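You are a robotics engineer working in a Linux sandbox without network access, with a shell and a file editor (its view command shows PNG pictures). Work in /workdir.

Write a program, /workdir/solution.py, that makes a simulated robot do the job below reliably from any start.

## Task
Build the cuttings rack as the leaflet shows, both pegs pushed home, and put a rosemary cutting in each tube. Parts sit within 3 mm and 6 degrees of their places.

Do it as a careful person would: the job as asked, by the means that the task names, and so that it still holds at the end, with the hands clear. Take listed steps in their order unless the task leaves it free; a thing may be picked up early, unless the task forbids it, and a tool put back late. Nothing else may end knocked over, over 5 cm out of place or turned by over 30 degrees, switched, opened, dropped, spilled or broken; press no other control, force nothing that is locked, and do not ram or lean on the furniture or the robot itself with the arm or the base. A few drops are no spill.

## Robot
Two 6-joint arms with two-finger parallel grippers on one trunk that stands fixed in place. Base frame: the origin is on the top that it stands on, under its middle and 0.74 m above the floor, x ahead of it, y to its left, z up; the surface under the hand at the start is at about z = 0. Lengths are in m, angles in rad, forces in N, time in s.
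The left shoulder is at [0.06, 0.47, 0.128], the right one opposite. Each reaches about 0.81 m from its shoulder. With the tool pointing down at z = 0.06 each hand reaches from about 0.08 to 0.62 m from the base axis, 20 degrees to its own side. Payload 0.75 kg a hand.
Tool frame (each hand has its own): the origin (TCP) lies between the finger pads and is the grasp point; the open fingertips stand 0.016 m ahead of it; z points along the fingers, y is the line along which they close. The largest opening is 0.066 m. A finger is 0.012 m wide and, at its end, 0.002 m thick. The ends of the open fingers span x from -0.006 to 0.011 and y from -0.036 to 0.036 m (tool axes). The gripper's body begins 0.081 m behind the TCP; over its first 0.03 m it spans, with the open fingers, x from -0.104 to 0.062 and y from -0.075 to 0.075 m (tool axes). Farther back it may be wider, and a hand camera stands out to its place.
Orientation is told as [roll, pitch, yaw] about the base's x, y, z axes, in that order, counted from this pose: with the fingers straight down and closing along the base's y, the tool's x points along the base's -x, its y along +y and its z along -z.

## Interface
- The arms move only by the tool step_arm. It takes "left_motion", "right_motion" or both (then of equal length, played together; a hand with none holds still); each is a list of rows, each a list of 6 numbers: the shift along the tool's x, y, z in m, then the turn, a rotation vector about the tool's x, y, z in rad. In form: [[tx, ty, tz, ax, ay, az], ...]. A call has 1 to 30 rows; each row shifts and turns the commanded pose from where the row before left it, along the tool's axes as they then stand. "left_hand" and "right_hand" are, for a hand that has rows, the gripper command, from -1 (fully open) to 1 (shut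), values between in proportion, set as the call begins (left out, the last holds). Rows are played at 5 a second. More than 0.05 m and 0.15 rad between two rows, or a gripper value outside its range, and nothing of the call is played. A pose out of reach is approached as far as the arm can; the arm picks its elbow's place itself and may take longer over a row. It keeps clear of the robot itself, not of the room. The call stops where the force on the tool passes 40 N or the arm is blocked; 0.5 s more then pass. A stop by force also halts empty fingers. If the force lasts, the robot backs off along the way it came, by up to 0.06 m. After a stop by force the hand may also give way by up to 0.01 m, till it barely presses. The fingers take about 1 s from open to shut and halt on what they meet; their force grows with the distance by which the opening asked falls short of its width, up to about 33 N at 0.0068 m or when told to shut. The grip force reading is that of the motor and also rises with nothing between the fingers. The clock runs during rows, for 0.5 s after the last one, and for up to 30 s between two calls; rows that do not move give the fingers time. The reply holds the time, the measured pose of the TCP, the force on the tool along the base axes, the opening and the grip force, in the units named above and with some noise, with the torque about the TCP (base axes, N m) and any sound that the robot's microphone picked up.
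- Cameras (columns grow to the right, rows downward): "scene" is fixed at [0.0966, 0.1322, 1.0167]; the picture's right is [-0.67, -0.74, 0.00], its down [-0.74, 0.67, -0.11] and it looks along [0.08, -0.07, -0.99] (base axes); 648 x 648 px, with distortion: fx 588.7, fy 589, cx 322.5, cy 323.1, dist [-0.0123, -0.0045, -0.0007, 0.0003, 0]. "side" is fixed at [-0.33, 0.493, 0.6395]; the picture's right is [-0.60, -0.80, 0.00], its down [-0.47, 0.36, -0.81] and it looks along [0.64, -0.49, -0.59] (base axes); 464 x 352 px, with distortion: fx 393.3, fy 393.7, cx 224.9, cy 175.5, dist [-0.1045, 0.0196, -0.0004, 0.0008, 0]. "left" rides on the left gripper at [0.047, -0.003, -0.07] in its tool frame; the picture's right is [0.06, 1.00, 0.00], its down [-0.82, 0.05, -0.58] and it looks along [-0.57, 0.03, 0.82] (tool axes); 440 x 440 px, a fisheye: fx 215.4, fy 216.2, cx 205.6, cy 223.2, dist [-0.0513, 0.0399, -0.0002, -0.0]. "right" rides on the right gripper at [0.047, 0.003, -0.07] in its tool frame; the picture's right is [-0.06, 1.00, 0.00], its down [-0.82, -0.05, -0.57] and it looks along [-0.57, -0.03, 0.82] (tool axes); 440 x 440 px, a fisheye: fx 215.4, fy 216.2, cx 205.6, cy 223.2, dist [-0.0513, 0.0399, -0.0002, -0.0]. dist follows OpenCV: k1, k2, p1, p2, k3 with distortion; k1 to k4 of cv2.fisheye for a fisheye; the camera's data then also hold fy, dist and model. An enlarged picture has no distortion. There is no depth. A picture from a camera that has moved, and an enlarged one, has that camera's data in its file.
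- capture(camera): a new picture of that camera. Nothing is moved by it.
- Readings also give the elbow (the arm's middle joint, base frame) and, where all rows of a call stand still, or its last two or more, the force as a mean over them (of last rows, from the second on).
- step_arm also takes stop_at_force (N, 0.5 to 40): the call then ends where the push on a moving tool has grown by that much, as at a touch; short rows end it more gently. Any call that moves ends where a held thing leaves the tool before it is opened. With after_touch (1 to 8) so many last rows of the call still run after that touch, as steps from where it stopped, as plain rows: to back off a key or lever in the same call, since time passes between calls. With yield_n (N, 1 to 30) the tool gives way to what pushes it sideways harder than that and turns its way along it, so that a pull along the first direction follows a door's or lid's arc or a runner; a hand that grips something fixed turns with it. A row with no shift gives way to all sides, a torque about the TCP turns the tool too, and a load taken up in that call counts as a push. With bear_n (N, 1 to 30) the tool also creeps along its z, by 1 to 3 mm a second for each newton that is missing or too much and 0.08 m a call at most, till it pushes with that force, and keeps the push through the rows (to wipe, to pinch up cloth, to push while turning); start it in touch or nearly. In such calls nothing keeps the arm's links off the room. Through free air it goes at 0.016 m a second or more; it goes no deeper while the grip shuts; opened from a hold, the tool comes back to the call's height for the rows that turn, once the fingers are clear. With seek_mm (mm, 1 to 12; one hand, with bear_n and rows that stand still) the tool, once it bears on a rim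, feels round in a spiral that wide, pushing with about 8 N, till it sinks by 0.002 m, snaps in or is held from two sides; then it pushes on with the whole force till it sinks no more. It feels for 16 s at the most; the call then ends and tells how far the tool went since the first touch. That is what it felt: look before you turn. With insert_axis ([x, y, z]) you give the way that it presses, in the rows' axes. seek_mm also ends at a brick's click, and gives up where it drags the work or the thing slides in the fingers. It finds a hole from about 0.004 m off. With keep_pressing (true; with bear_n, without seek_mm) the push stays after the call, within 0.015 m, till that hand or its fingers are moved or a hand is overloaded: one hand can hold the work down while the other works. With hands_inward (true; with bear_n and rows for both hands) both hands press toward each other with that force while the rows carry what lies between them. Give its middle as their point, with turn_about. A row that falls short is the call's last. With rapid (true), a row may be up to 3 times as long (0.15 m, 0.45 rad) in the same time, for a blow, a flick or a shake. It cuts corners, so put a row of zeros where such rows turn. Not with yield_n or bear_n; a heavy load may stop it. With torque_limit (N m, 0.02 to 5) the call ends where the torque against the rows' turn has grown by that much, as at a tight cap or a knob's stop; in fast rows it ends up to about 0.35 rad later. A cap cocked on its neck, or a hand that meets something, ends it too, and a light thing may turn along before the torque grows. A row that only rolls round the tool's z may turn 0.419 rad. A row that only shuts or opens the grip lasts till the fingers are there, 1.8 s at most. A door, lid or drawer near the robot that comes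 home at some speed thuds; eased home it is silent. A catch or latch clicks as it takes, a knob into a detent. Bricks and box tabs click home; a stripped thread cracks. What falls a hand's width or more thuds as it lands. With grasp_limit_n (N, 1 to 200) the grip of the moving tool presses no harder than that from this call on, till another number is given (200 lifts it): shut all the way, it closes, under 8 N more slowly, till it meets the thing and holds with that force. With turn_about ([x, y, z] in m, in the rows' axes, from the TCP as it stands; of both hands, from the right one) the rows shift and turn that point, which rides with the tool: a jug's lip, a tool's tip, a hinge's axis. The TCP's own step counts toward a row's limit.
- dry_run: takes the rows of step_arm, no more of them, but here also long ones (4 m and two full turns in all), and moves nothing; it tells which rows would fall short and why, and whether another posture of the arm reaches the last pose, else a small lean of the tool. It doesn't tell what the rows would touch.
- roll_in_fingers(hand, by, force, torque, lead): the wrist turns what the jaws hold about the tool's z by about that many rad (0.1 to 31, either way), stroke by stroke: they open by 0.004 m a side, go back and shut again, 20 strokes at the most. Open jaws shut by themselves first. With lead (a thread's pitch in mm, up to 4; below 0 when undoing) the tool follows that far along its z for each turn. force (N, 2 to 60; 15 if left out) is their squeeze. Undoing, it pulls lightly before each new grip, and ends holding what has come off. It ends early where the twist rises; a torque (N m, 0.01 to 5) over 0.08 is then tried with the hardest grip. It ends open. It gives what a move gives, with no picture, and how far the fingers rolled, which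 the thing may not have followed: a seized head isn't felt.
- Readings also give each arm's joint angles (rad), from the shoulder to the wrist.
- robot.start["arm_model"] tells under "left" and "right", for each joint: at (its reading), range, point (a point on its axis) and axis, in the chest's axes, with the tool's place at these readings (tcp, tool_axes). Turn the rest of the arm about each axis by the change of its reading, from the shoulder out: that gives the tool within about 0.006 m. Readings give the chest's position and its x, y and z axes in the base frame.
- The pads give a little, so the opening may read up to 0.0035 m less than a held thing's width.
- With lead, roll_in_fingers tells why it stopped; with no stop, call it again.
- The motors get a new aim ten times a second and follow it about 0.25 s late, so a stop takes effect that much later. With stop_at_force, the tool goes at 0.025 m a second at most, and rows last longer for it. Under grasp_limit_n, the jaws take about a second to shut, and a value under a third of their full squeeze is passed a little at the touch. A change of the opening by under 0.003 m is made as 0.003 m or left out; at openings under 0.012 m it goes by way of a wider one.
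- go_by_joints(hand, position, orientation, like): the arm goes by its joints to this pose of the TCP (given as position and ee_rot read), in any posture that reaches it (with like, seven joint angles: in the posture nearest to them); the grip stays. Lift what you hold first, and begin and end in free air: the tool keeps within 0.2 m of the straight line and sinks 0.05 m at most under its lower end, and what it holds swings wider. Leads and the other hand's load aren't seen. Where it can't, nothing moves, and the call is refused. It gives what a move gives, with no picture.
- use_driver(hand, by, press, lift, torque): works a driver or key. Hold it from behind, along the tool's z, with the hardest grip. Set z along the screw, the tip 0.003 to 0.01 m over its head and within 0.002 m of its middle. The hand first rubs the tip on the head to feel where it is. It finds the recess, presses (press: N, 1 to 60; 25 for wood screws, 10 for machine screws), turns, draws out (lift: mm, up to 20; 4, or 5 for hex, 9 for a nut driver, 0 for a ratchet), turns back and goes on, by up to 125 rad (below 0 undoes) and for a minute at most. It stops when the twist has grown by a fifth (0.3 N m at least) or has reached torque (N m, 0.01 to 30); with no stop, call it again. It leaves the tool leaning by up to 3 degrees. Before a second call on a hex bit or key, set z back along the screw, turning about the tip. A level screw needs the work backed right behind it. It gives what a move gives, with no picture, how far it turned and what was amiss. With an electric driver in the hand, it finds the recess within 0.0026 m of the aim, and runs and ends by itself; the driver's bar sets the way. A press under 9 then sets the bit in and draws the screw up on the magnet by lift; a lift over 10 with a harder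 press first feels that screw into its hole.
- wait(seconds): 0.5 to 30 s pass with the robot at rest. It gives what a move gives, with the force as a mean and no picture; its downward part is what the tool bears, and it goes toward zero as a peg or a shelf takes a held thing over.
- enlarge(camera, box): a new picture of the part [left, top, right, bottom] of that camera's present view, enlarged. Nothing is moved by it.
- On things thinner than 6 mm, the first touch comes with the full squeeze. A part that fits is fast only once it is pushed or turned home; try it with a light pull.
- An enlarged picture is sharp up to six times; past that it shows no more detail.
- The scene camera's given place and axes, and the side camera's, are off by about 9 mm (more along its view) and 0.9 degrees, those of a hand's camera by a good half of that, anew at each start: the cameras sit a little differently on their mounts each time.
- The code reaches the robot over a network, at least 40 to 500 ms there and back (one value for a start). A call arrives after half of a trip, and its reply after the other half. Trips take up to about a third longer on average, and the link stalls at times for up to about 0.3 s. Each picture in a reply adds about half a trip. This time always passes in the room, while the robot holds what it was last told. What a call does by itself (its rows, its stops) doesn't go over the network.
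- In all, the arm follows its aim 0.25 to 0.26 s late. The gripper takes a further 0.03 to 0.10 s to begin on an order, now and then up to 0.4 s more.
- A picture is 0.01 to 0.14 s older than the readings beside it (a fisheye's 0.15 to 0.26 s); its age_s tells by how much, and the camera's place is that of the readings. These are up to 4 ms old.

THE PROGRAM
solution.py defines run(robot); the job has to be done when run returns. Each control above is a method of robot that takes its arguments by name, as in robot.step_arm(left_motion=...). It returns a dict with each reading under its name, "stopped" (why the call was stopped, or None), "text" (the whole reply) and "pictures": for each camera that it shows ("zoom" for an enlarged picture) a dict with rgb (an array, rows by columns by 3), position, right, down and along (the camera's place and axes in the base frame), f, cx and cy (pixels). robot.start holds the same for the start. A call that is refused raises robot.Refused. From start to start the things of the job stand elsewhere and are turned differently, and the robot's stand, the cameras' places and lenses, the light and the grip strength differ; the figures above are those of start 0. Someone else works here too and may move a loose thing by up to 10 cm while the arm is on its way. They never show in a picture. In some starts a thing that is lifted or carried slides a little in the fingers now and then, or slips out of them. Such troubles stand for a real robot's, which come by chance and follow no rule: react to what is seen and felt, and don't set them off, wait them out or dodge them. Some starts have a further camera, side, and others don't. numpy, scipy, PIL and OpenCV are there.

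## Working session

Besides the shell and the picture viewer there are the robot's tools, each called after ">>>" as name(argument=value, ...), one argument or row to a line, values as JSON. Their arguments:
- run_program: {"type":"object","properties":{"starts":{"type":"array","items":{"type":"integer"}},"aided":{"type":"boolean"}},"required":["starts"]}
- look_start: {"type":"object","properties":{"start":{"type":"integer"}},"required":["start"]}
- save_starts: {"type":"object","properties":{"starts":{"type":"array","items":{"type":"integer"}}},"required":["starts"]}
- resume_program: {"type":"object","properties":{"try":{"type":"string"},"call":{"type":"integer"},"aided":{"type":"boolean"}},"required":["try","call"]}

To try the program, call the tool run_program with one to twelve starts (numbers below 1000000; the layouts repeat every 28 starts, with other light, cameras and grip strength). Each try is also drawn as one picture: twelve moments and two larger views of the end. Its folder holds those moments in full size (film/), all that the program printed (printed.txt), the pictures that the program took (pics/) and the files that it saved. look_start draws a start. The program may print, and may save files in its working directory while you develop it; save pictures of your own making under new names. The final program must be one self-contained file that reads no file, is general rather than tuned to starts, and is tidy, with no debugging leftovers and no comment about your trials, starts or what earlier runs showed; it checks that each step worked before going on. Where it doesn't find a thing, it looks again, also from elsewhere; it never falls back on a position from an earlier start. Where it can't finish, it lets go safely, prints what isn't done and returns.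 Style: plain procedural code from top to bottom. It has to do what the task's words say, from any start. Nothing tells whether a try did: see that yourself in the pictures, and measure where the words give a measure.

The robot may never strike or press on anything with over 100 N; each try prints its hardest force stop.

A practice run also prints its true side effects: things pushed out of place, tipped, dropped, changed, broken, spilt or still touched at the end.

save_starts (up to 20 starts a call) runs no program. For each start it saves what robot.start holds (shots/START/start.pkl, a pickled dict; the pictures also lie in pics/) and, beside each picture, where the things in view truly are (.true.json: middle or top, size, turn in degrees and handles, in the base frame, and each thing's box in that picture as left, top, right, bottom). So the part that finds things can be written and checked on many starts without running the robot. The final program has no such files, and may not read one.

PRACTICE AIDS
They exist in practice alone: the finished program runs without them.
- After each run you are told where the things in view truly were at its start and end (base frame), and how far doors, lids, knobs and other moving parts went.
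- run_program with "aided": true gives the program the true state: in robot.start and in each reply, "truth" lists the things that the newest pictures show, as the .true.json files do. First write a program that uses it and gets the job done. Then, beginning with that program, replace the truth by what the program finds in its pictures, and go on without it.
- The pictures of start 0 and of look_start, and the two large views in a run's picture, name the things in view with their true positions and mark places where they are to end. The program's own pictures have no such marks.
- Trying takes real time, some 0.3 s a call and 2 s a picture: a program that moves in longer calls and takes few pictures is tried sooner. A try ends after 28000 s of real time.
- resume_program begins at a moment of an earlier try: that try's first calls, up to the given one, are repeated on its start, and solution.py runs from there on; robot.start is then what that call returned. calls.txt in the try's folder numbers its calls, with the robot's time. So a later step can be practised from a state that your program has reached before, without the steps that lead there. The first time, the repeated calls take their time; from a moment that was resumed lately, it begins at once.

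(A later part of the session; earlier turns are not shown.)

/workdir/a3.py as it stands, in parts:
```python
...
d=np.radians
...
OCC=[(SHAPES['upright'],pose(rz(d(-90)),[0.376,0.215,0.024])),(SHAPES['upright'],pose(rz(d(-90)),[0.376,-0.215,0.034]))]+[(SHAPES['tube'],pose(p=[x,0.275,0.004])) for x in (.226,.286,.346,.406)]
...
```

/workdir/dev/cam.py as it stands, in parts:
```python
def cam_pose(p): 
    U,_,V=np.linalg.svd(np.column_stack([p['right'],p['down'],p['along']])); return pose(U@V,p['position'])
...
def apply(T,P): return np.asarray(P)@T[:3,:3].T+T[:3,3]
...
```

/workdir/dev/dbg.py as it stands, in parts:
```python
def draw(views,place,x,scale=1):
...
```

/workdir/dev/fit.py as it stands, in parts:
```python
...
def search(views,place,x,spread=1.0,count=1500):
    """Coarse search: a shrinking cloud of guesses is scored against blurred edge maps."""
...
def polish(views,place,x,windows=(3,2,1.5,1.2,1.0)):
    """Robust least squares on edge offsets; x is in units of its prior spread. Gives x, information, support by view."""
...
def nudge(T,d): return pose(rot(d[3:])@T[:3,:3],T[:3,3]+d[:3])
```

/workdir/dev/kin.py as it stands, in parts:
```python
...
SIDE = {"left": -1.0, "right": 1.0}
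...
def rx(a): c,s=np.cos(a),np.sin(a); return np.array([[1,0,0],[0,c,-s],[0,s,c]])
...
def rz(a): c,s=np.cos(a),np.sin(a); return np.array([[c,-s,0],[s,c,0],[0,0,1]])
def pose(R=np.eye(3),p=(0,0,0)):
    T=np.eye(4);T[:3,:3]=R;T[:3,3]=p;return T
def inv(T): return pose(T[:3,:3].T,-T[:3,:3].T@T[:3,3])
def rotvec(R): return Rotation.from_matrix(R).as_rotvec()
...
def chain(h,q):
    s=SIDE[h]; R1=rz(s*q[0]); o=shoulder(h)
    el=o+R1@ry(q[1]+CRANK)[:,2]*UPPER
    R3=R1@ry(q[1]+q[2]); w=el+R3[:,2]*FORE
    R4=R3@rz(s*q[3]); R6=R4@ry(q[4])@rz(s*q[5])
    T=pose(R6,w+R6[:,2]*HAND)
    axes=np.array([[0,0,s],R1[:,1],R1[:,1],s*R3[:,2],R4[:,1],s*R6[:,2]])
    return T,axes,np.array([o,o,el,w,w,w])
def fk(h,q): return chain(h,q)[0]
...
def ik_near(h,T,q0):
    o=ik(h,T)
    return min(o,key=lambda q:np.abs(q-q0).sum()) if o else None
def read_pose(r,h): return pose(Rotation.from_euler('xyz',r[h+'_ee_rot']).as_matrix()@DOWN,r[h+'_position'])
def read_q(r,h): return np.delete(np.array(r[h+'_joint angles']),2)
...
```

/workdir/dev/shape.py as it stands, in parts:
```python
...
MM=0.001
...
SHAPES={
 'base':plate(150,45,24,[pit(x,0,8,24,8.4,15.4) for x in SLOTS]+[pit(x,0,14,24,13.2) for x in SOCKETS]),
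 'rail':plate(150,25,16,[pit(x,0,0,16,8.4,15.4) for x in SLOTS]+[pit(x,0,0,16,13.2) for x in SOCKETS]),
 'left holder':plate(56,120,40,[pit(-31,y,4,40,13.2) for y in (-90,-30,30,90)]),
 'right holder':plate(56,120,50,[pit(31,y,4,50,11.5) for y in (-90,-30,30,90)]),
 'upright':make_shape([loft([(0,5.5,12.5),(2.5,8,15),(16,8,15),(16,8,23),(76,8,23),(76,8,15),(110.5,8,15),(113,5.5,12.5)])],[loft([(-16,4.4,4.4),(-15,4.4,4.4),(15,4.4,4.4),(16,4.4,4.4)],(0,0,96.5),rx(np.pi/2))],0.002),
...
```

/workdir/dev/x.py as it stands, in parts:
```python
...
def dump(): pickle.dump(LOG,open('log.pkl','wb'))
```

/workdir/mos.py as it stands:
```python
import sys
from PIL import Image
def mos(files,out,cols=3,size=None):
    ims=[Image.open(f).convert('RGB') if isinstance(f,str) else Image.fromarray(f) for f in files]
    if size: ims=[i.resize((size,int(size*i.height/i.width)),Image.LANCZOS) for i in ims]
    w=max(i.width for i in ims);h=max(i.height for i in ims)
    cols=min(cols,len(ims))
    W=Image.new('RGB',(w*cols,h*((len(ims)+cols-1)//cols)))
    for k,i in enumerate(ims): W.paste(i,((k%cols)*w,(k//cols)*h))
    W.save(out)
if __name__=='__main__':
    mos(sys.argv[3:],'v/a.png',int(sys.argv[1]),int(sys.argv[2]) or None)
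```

View /workdir/v/a.png

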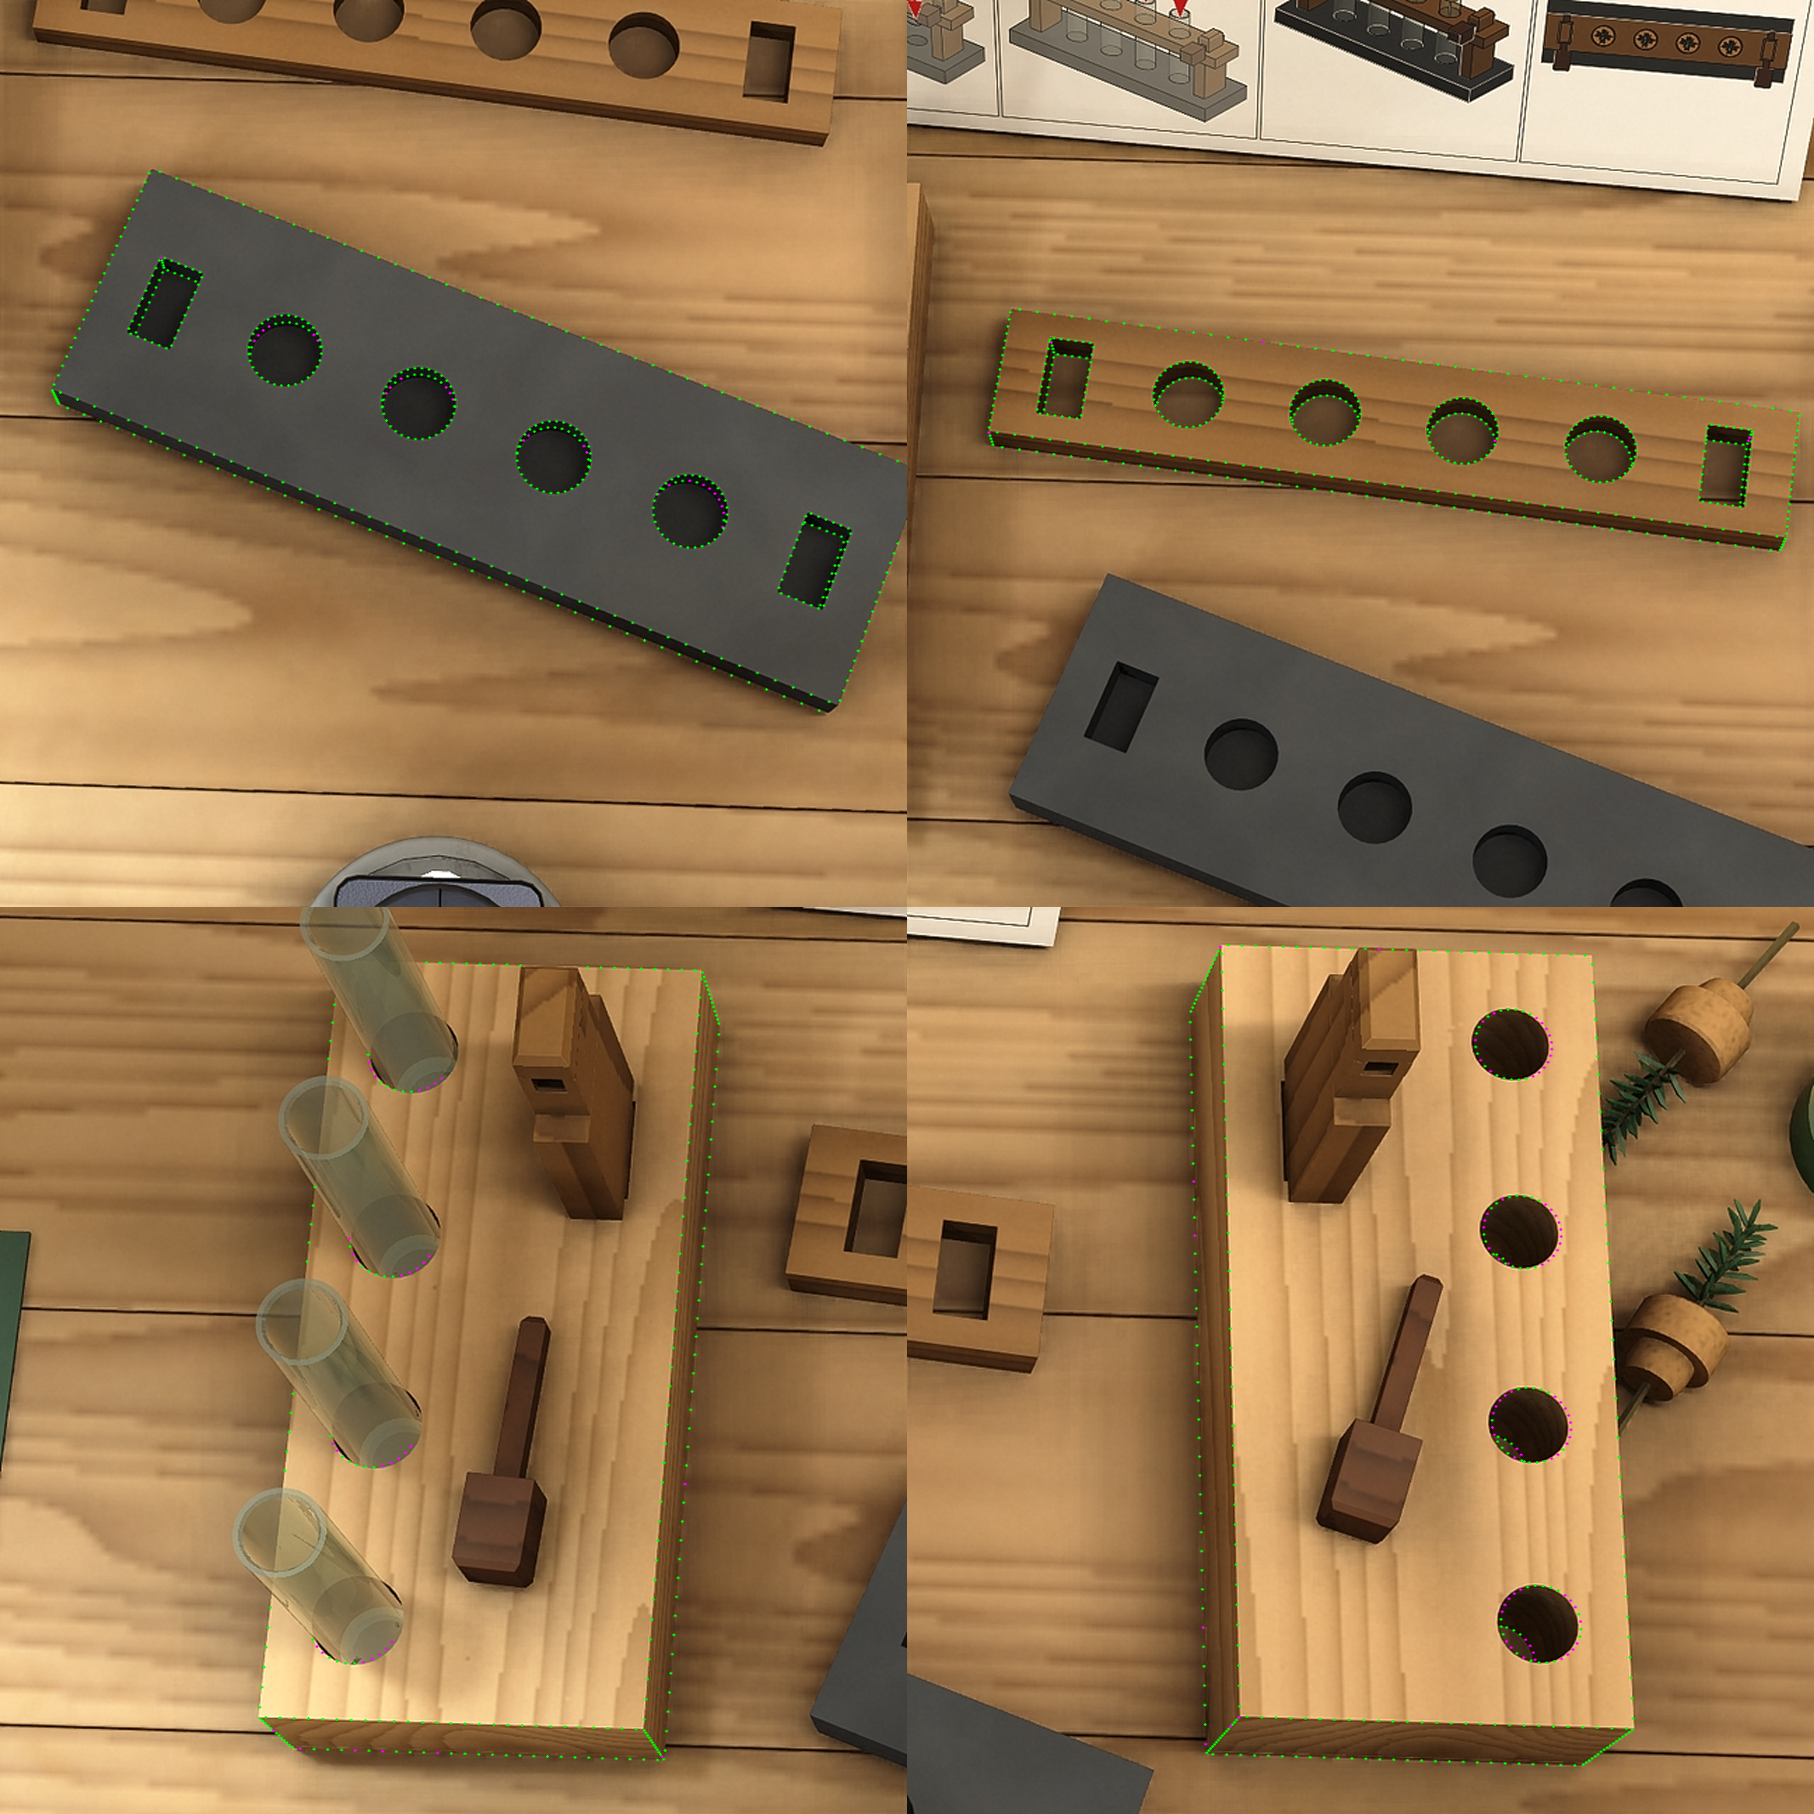

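```bash
cd /workdir; cat >> dev/shape.py <<'E'
def lump(*corners):
    corners=np.array(corners,float)*MM
    return dict(solids=[np.unique(ConvexHull(corners).equations.round(7),axis=0)],holes=[],low=corners.min(0),high=corners.max(0))
FINGER=lump(*[(x*w,y,z) for z,w,t in ((17,7,3),(-55,26,22),(-81,26,22)) for x in (1,-1) for y in (-0.7,t)])
def fingers(tool_pose,opening):
    return [(FINGER,tool_pose@pose(rz(a))@pose(p=[0,opening/2,0])) for a in (0,np.pi)]
E
sed -i 's/pit(-31,y,4,40,13.2)/pit(-30.5,y,4,40,13.2)/; s/pit(31,y,4,50,11.5)/pit(30.5,y,4,50,11.3)/' dev/shape.py
cat > a4.py <<'E'
exec(open('a3.py').read().split("if __name__")[0])
Cs,W=pickle.load(open('w13.pkl','rb'))
S=pickle.load(open('shots/13/start.pkl','rb'))
MOUNT={h:inv(read_pose(S,h))@cam_pose(S['pictures'][h]) for h in SIDE}
out=[];ims=[]
for i,e in enumerate(P):
    if e['cam']=='scene' or 'model' not in e['pic'] or e['tag']=='grip': continue
    h=e['cam'];p=e['pic'];C0=cam_pose(p)
    cam=lambda x:nudge(C0,x*([0.008]*3+[0.04]*3))
    oth=lambda x:OCC+[(SHAPES[n],W[n]) for n in W]+fingers(cam(x)@inv(MOUNT[h]),0.066)
    views=[(p,SHAPES[n],oth) for n in W]
    place=lambda x:[(cam(x),W[n]) for n in W]
    t=time.time();x=search(views,place,np.zeros(6)); x,info,sup=polish(views,place,x)
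    s=np.sum(sup,0); T0=read_pose(e['r'],h); T=cam(x)@inv(MOUNT[h])
    print(i,h,e['tag'],s,'dp',np.round((T[:3,3]-T0[:3,3])*1000,1),'dr',np.round(np.degrees(rotvec(T[:3,:3]@T0[:3,:3].T)),2),round(time.time()-t,1))
    out.append(dict(i=i,h=h,C=cam(x),C0=C0,r=e['r'],sup=s,info=info)); ims.append(draw(views,place,x)[0])
    del p['maps']
pickle.dump(out,open('cal13.pkl','wb'))
mos(ims[6::5][:8],'v/a.png',4)
E
python3 a4.py
```

```text
14 right up_side [851 968] dp [ 5.7 -5.6  4.2] dr [ 1.33  1.94 -1.37] 0.3
16 right up_side2 [ 977 1088] dp [ 1.6 -7.   3.6] dr [ 1.94  1.66 -1.6 ] 0.3
18 right up_front [479 505] dp [-3.1 -8.   1.6] dr [ 1.76  1.06 -2.43] 0.2
20 right up_top [697 723] dp [-1.7 -8.4  1.5] dr [ 1.78  1.52 -2.21] 0.2
22 right peg_side [1163 1281] dp [ 4.8 -4.9  5.4] dr [ 1.32  1.83 -1.73] 0.3
24 right peg_top [ 934 1032] dp [-1.6 -5.1  6. ] dr [ 0.6   0.92 -2.33] 0.2
26 right cut_top [ 932 1072] dp [ 3.3 -4.4  7.2] dr [ 0.52  1.56 -2.27] 0.2
28 right cut_end [687 782] dp [-2.2 -6.8  5.2] dr [ 0.58  1.08 -2.56] 0.2
30 right cal [1198 1292] dp [-0.7 -5.2  8.4] dr [ 0.15  1.34 -2.  ] 0.2
31 right cal [1076 1188] dp [-0.7 -7.6  5.8] dr [ 0.75  1.4  -2.26] 0.2
32 right cal [1190 1282] dp [ 2.7 -7.3  8.3] dr [ 0.51  1.48 -1.97] 0.2
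33 right cal [1200 1275] dp [ 3.2 -6.5  6.9] dr [ 0.74  1.37 -2.  ] 0.2
34 right cal [1054 1131] dp [ 2.1 -6.6  6.6] dr [ 0.81  1.46 -2.13] 0.2
35 right cal [1181 1330] dp [ 4.5 -6.3  6.6] dr [ 0.8   1.89 -1.83] 0.2
36 right cal [1215 1314] dp [-0.2 -7.8  6.3] dr [ 0.78  1.5  -2.27] 0.2
37 right cal [1282 1402] dp [-0.  -5.6  8.6] dr [-0.05  1.09 -1.61] 0.2
38 right cal [1283 1390] dp [-2.  -5.9  6.9] dr [ 0.69  1.06 -2.16] 0.2
39 right cal [1270 1395] dp [-1.1 -8.2  6.1] dr [ 0.96  1.37 -2.43] 0.2
40 right cal [ 988 1097] dp [ 1.4 -8.3  6. ] dr [ 0.88  1.81 -2.34] 0.2
41 right cal [1297 1441] dp [ 0.  -9.4  4.9] dr [ 1.02  1.62 -2.37] 0.2
42 right cal [1275 1472] dp [ 4.6 -5.2  6.3] dr [ 0.84  1.76 -2.  ] 0.2
43 right cal [1278 1458] dp [ 4.9 -5.8  6.7] dr [ 0.78  1.79 -1.87] 0.2
44 right cal [1098 1210] dp [ 3.2 -6.7  6.1] dr [ 0.89  1.7  -2.11] 0.2
45 right cal [1332 1414] dp [-0.2 -5.5  7.9] dr [ 0.23  1.17 -1.95] 0.2
46 right cal [1106 1203] dp [ 3.5 -3.8  7.8] dr [ 0.54  0.68 -1.97] 0.2
47 right cal [1075 1238] dp [ 5.4 -6.4  6.3] dr [ 0.96  2.16 -1.76] 0.2
48 right cal [1256 1314] dp [-1.1 -5.7  8. ] dr [ 0.08  1.08 -1.82] 0.2
49 left cal [ 967 1100] dp [ 4.9 -5.8 -5.5] dr [ 0.52 -0.28 -3.16] 0.2
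50 left cal [1138 1226] dp [ 7.8  2.6 -9.4] dr [ 2.78  0.66 -2.76] 0.2
51 left cal [ 968 1048] dp [ 6.7  9.7 -9.1] dr [ 2.83  1.89 -2.37] 0.2
52 left cal [1112 1191] dp [ 7.4  3.  -9.5] dr [ 2.51  0.94 -2.86] 0.2
53 left cal [1173 1268] dp [ 3.2 -3.2 -7.7] dr [ 0.7   0.51 -3.64] 0.2
54 left cal [1253 1338] dp [ 5.5  8.9 -9.3] dr [ 2.41  2.17 -3.02] 0.2
55 left cal [1044 1131] dp [ 7.9  1.5 -9.7] dr [ 2.59  0.47 -2.63] 0.2
56 left cal [ 916 1047] dp [ 4.8 -6.2 -5.1] dr [ 0.23 -0.37 -3.33] 0.2
57 left cal [1141 1215] dp [ 4.7  2.  -9.4] dr [ 1.5   1.83 -3.71] 0.2
58 left cal [1203 1293] dp [ 4.3 -0.3 -8.9] dr [ 1.45  1.12 -3.71] 0.2
59 left cal [869 950] dp [ 1.3  7.6 -8.5] dr [ 0.18  2.53 -3.76] 0.2
60 left cal [1280 1393] dp [ 3.5  1.7 -9.7] dr [ 1.23  1.65 -3.86] 0.2
61 left cal [1051 1159] dp [ 5.4  3.8 -9.9] dr [ 1.42  2.1  -3.77] 0.2
62 left cal [1161 1275] dp [ 5.4  4.4 -9.7] dr [ 1.82  1.76 -3.55] 0.2
63 left cal [1023 1105] dp [ 0.1  9.  -9. ] dr [-0.34  2.13 -3.99] 0.2
64 left cal [1090 1181] dp [ 4.3  0.1 -9.3] dr [ 1.28  1.33 -3.92] 0.2
65 left cal [1134 1211] dp [ 4.6  9.1 -9.9] dr [ 1.7   2.22 -3.51] 0.2
66 left cal [1022 1095] dp [ 4.1  5.5 -9.2] dr [ 1.04  2.44 -3.42] 0.2
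67 left cal [1038 1131] dp [ 7.7 -1.3 -9.1] dr [ 2.36 -0.15 -2.55] 0.2
68 left cal [1299 1381] dp [ 4.3  1.5 -9.1] dr [ 1.42  1.92 -3.71] 0.2
69 left tube [871 926] dp [ 6.2 -4.6 -5.2] dr [ 1.07 -0.13 -3.24] 0.2
71 left tube_top [784 841] dp [ 2.6  0.7 -9.5] dr [ 0.84  1.41 -3.5 ] 0.2
73 left slot [798 839] dp [  8.3   2.6 -10.3] dr [ 2.31  0.61 -2.54] 0.2
```

View /workdir/v/a.png

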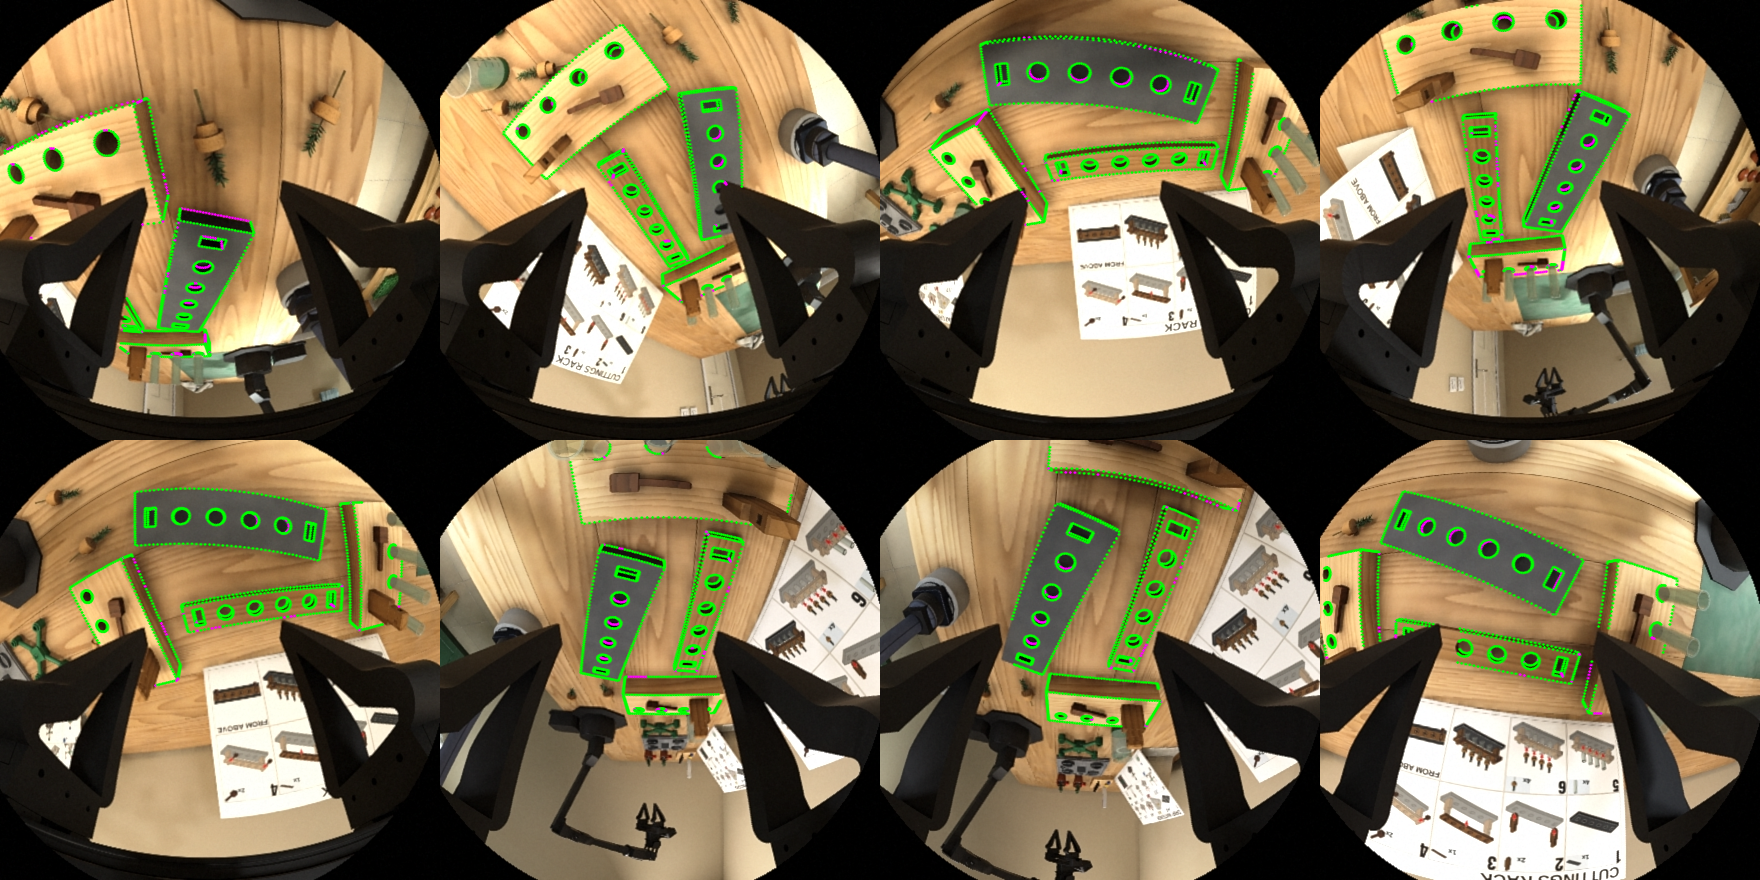

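```bash
cd /workdir; cat > a5.py <<'E'
exec(open('a3.py').read().split("if __name__")[0])
from scipy.optimize import least_squares
np.set_printoptions(precision=2,suppress=True,linewidth=200)
cal=pickle.load(open('cal13.pkl','rb'))
S=pickle.load(open('shots/13/start.pkl','rb'))
MOUNT={h:inv(read_pose(S,h))@cam_pose(S['pictures'][h]) for h in SIDE}
def grav(h,q):
    T,a,p=chain(h,q)
    ms=[(0.8,(p[1]+p[2])/2,1),(0.9,(p[2]+p[3])/2,2),(0.9,T[:3,3]-0.13*T[:3,2],5),(0.15,apply(T,[-0.07,0,-0.11]),5)]
    return np.array([sum(a[j]@np.cross(c-p[j],[0,0,-9.81*m]) for m,c,l in ms if l>=j) for j in range(6)])
for h in SIDE:
    D=[c for c in cal if c['h']==h]
    for name,use in (('offsets+mount',[1,1,0,0,0]),('+grav',[1,1,1,0,0]),('+base',[1,1,1,1,0]),('+sign',[1,1,1,1,1]),('base only',[0,1,0,1,0])):
        def res(x,full=False):
            R=[]
            for c in D:
                T0=c['C0']@inv(MOUNT[h]); q0=read_q(c['r'],h); q=ik_near(h,T0,q0); g=grav(h,q)
                dq=use[0]*x[:6]*0.02+use[2]*x[12:18]*0.02*g+use[4]*x[24:30]*0.01*np.tanh(g/0.05)
                C=nudge(np.eye(4),use[3]*x[18:24]*([0.005]*3+[0.01]*3))@fk(h,q+dq)@nudge(np.eye(4),x[6:12]*([0.005]*3+[0.02]*3))@MOUNT[h]
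                R.append(np.r_[(c['C'][:3,3]-C[:3,3])*1000,np.degrees(rotvec(c['C'][:3,:3]@C[:3,:3].T))])
            R=np.array(R)
            return R if full else np.r_[(R/([0.5]*3+[0.1]*3)).ravel(),x*0.5]
        x=least_squares(res,np.zeros(30)).x; R=res(x,True)
        print(h,name,'rms',R.std(0),'\n    ',x[:6]*20,x[6:9]*5,x[9:12]*20,x[12:18]*20,x[18:21]*5,x[21:24]*10,x[24:]*10)
E
python3 a5.py
```

```text
left offsets+mount rms [0.47 0.31 0.35 0.09 0.1  0.04] 
     [ -9.79   6.21  -5.65  18.26  26.65 -35.07] [-2.92  4.58  8.43] [ 1.67 11.   35.07] [0. 0. 0. 0. 0. 0.] [0. 0. 0.] [0. 0. 0.] [0. 0. 0. 0. 0. 0.]
left +grav rms [0.47 0.31 0.41 0.08 0.09 0.04] 
     [ -9.71   4.77 -14.13  18.13  26.98 -35.02] [-2.85  4.59  8.48] [ 1.83 11.41 35.02] [-0.    0.21  1.87 -1.26 -2.36  1.76] [0. 0. 0.] [0. 0. 0.] [0. 0. 0. 0. 0. 0.]
left +base rms [0.39 0.26 0.35 0.05 0.09 0.04] 
     [ -9.72   3.33  -4.1   20.17  30.54 -34.93] [-2.92  4.6   6.34] [ 2.95 12.88 34.93] [-0.    0.04 -0.86 -5.9  -4.97 10.11] [ 1.17 -0.05 -4.64] [ 2.05 -2.36  0.23] [0. 0. 0. 0. 0. 0.]
left +sign rms [0.39 0.26 0.35 0.04 0.08 0.03] 
     [ -9.76   2.48  -3.39  20.22  30.99 -34.98] [-2.97  4.64  6.19] [ 2.92 12.66 34.98] [-0.    0.03 -0.95 -8.36 -5.3   3.02] [ 1.14 -0.07 -5.06] [ 2.35 -2.22  0.29] [-0.    0.62 -0.85  0.74  0.32 15.07]
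left base only rms [1.44 1.05 2.03 0.61 0.22 0.4 ] 
     [0. 0. 0. 0. 0. 0.] [-1.75  4.66 12.16] [ 0.05 11.1  65.92] [ 0.  0.  0. -0. -0. -0.] [-5.74  4.03  7.23] [11.68 25.33  4.26] [0. 0. 0. 0. 0. 0.]
right offsets+mount rms [0.74 1.06 1.26 0.22 0.18 0.07] 
     [-14.28  -1.82  -3.97  20.93  10.33  13.02] [ 1.95 -4.01 -5.51] [-3.79 -2.   13.03] [0. 0. 0. 0. 0. 0.] [0. 0. 0.] [0. 0. 0.] [0. 0. 0. 0. 0. 0.]
right +grav rms [0.74 1.07 1.25 0.21 0.18 0.07] 
     [-14.32  -1.39  -0.08  20.83  10.7   13.01] [ 1.89 -3.96 -5.54] [-4.   -2.29 13.  ] [  0.    -0.07  -0.85   1.83  -2.51 -25.96] [0. 0. 0.] [0. 0. 0.] [0. 0. 0. 0. 0. 0.]
right +base rms [0.45 0.35 0.25 0.04 0.08 0.04] 
     [ -3.98 -11.37   2.62  15.73  12.15  17.99] [ 2.45 -3.11 -7.23] [ 3.48 -4.27 17.99] [-0.    0.12 -1.09 -2.92 -1.01 -7.57] [ 1.66 -0.77 -1.34] [-0.18 11.43  1.96] [0. 0. 0. 0. 0. 0.]
right +sign rms [0.45 0.34 0.25 0.04 0.08 0.04] 
     [-4.03 -8.85  2.08 15.8  11.66 17.92] [ 2.44 -3.12 -7.13] [ 3.48 -4.28 17.93] [ 0.    0.12 -0.98 -2.38 -2.04 -1.93] [ 1.67 -0.76 -1.01] [ 0.04 11.25  1.96] [-0.   -2.21  0.52 -0.14  0.26 -9.69]
right base only rms [0.85 0.63 1.59 0.27 0.25 0.29] 
     [0. 0. 0. 0. 0. 0.] [ 2.79 -3.72 -3.2 ] [ 6.51 -4.05 35.82] [ 0. -0. -0.  0.  0. -0.] [-2.76  0.34 10.96] [ 9.58 21.68 -1.41] [0. 0. 0. 0. 0. 0.]
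```

```bash
cd /workdir; cat > a6.py <<'E'
exec(open('a3.py').read().split("if __name__")[0])
Cs,W=pickle.load(open('w13.pkl','rb')); cal={c['i']:c['C'] for c in pickle.load(open('cal13.pkl','rb'))}
def camof(i): return Cs if P[i]['cam']=='scene' else cal[i-1]
lie=lambda yaw:rz(d(yaw))@rx(-np.pi/2)
jobs={'upright':(pose(rz(d(-90)),[0.376,-0.215,0.034]),[15,17,19,21,6],[(SHAPES['right holder'],W['right holder'])]),
 'peg':(pose(lie(-108),[0.289,-0.233,0.06])@pose(p=[0,0,-0.04]),[23,25,4],[]),
 'cutting':(pose(lie(-171+180),[0.143,-0.254,0.0145]),[27,29,8],[]),
 'tube':(pose(p=[0.286,0.275,0.004]),[70,72,11],[(SHAPES['left holder'],W['left holder'])])}
import sys
ims=[]
for n in sys.argv[1:]:
    T0,idx,oth=jobs[n]
    views=[(P[i]['pic'],SHAPES[n],oth) for i in idx]
    def place(x):
        T=nudge(T0,x[:6]*([0.003]*3+[0.03]*3))
        return [(nudge(camof(i),np.r_[0,0,0,x[6+3*k:9+3*k]*0.0015]),T) for k,i in enumerate(idx)]
    x=search(views,place,np.zeros(6+3*len(idx))); x,info,sup=polish(views,place,x,(6,5,4,3,3,2,2))
    print(n,sup,place(x)[0][1][:3,3],x)
    ims+=draw(views,place,x,1.4)
    ims=[i[:616,:616] if i.shape[0]<700 else i[140:756,140:756] for i in ims]
mos(ims,'v/a.png',3)
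E
python3 a6.py upright; cp v/a.png v/b.png;  python3 a6.py peg cutting tube
```

```text
upright [(181, 205), (240, 263), (238, 280), (121, 212), (211, 283)] [ 0.377  -0.2145  0.0334] [ 0.3174  0.181  -0.1876  0.0049  0.0327  0.0228 -0.5536 -0.814  -1.2743 -1.1883  0.0679 -0.7889  0.5205  1.1226  1.2378 -0.6575 -0.2447 -0.1941  0.2912 -0.2017  0.3096]
peg [(170, 278), (182, 219), (146, 272)] [ 0.2509 -0.2207  0.0598] [-0.0166 -0.0125 -0.0575  0.0763  0.0235  0.243  -0.3437 -0.9257 -0.8758 -0.1195  1.0152 -0.5522  0.2829  0.0467  0.7326]
cutting [(134, 208), (99, 148), (69, 126)] [ 0.1441 -0.2588  0.0154] [ 0.3506 -1.6112  0.2965 -0.3323 -0.0518 -0.0816  0.5546 -0.8355 -0.3662 -0.4125  0.977   0.0391  0.3493  0.0096 -0.1066]
tube [(108, 158), (134, 167), (132, 164)] [0.2855 0.2761 0.0053] [-0.1571  0.3787  0.4486  0.0497 -0.1016 -0.0023 -0.4538 -0.4245 -0.315   0.4227  0.2932  0.1     0.7458 -0.0119  0.3618]
```

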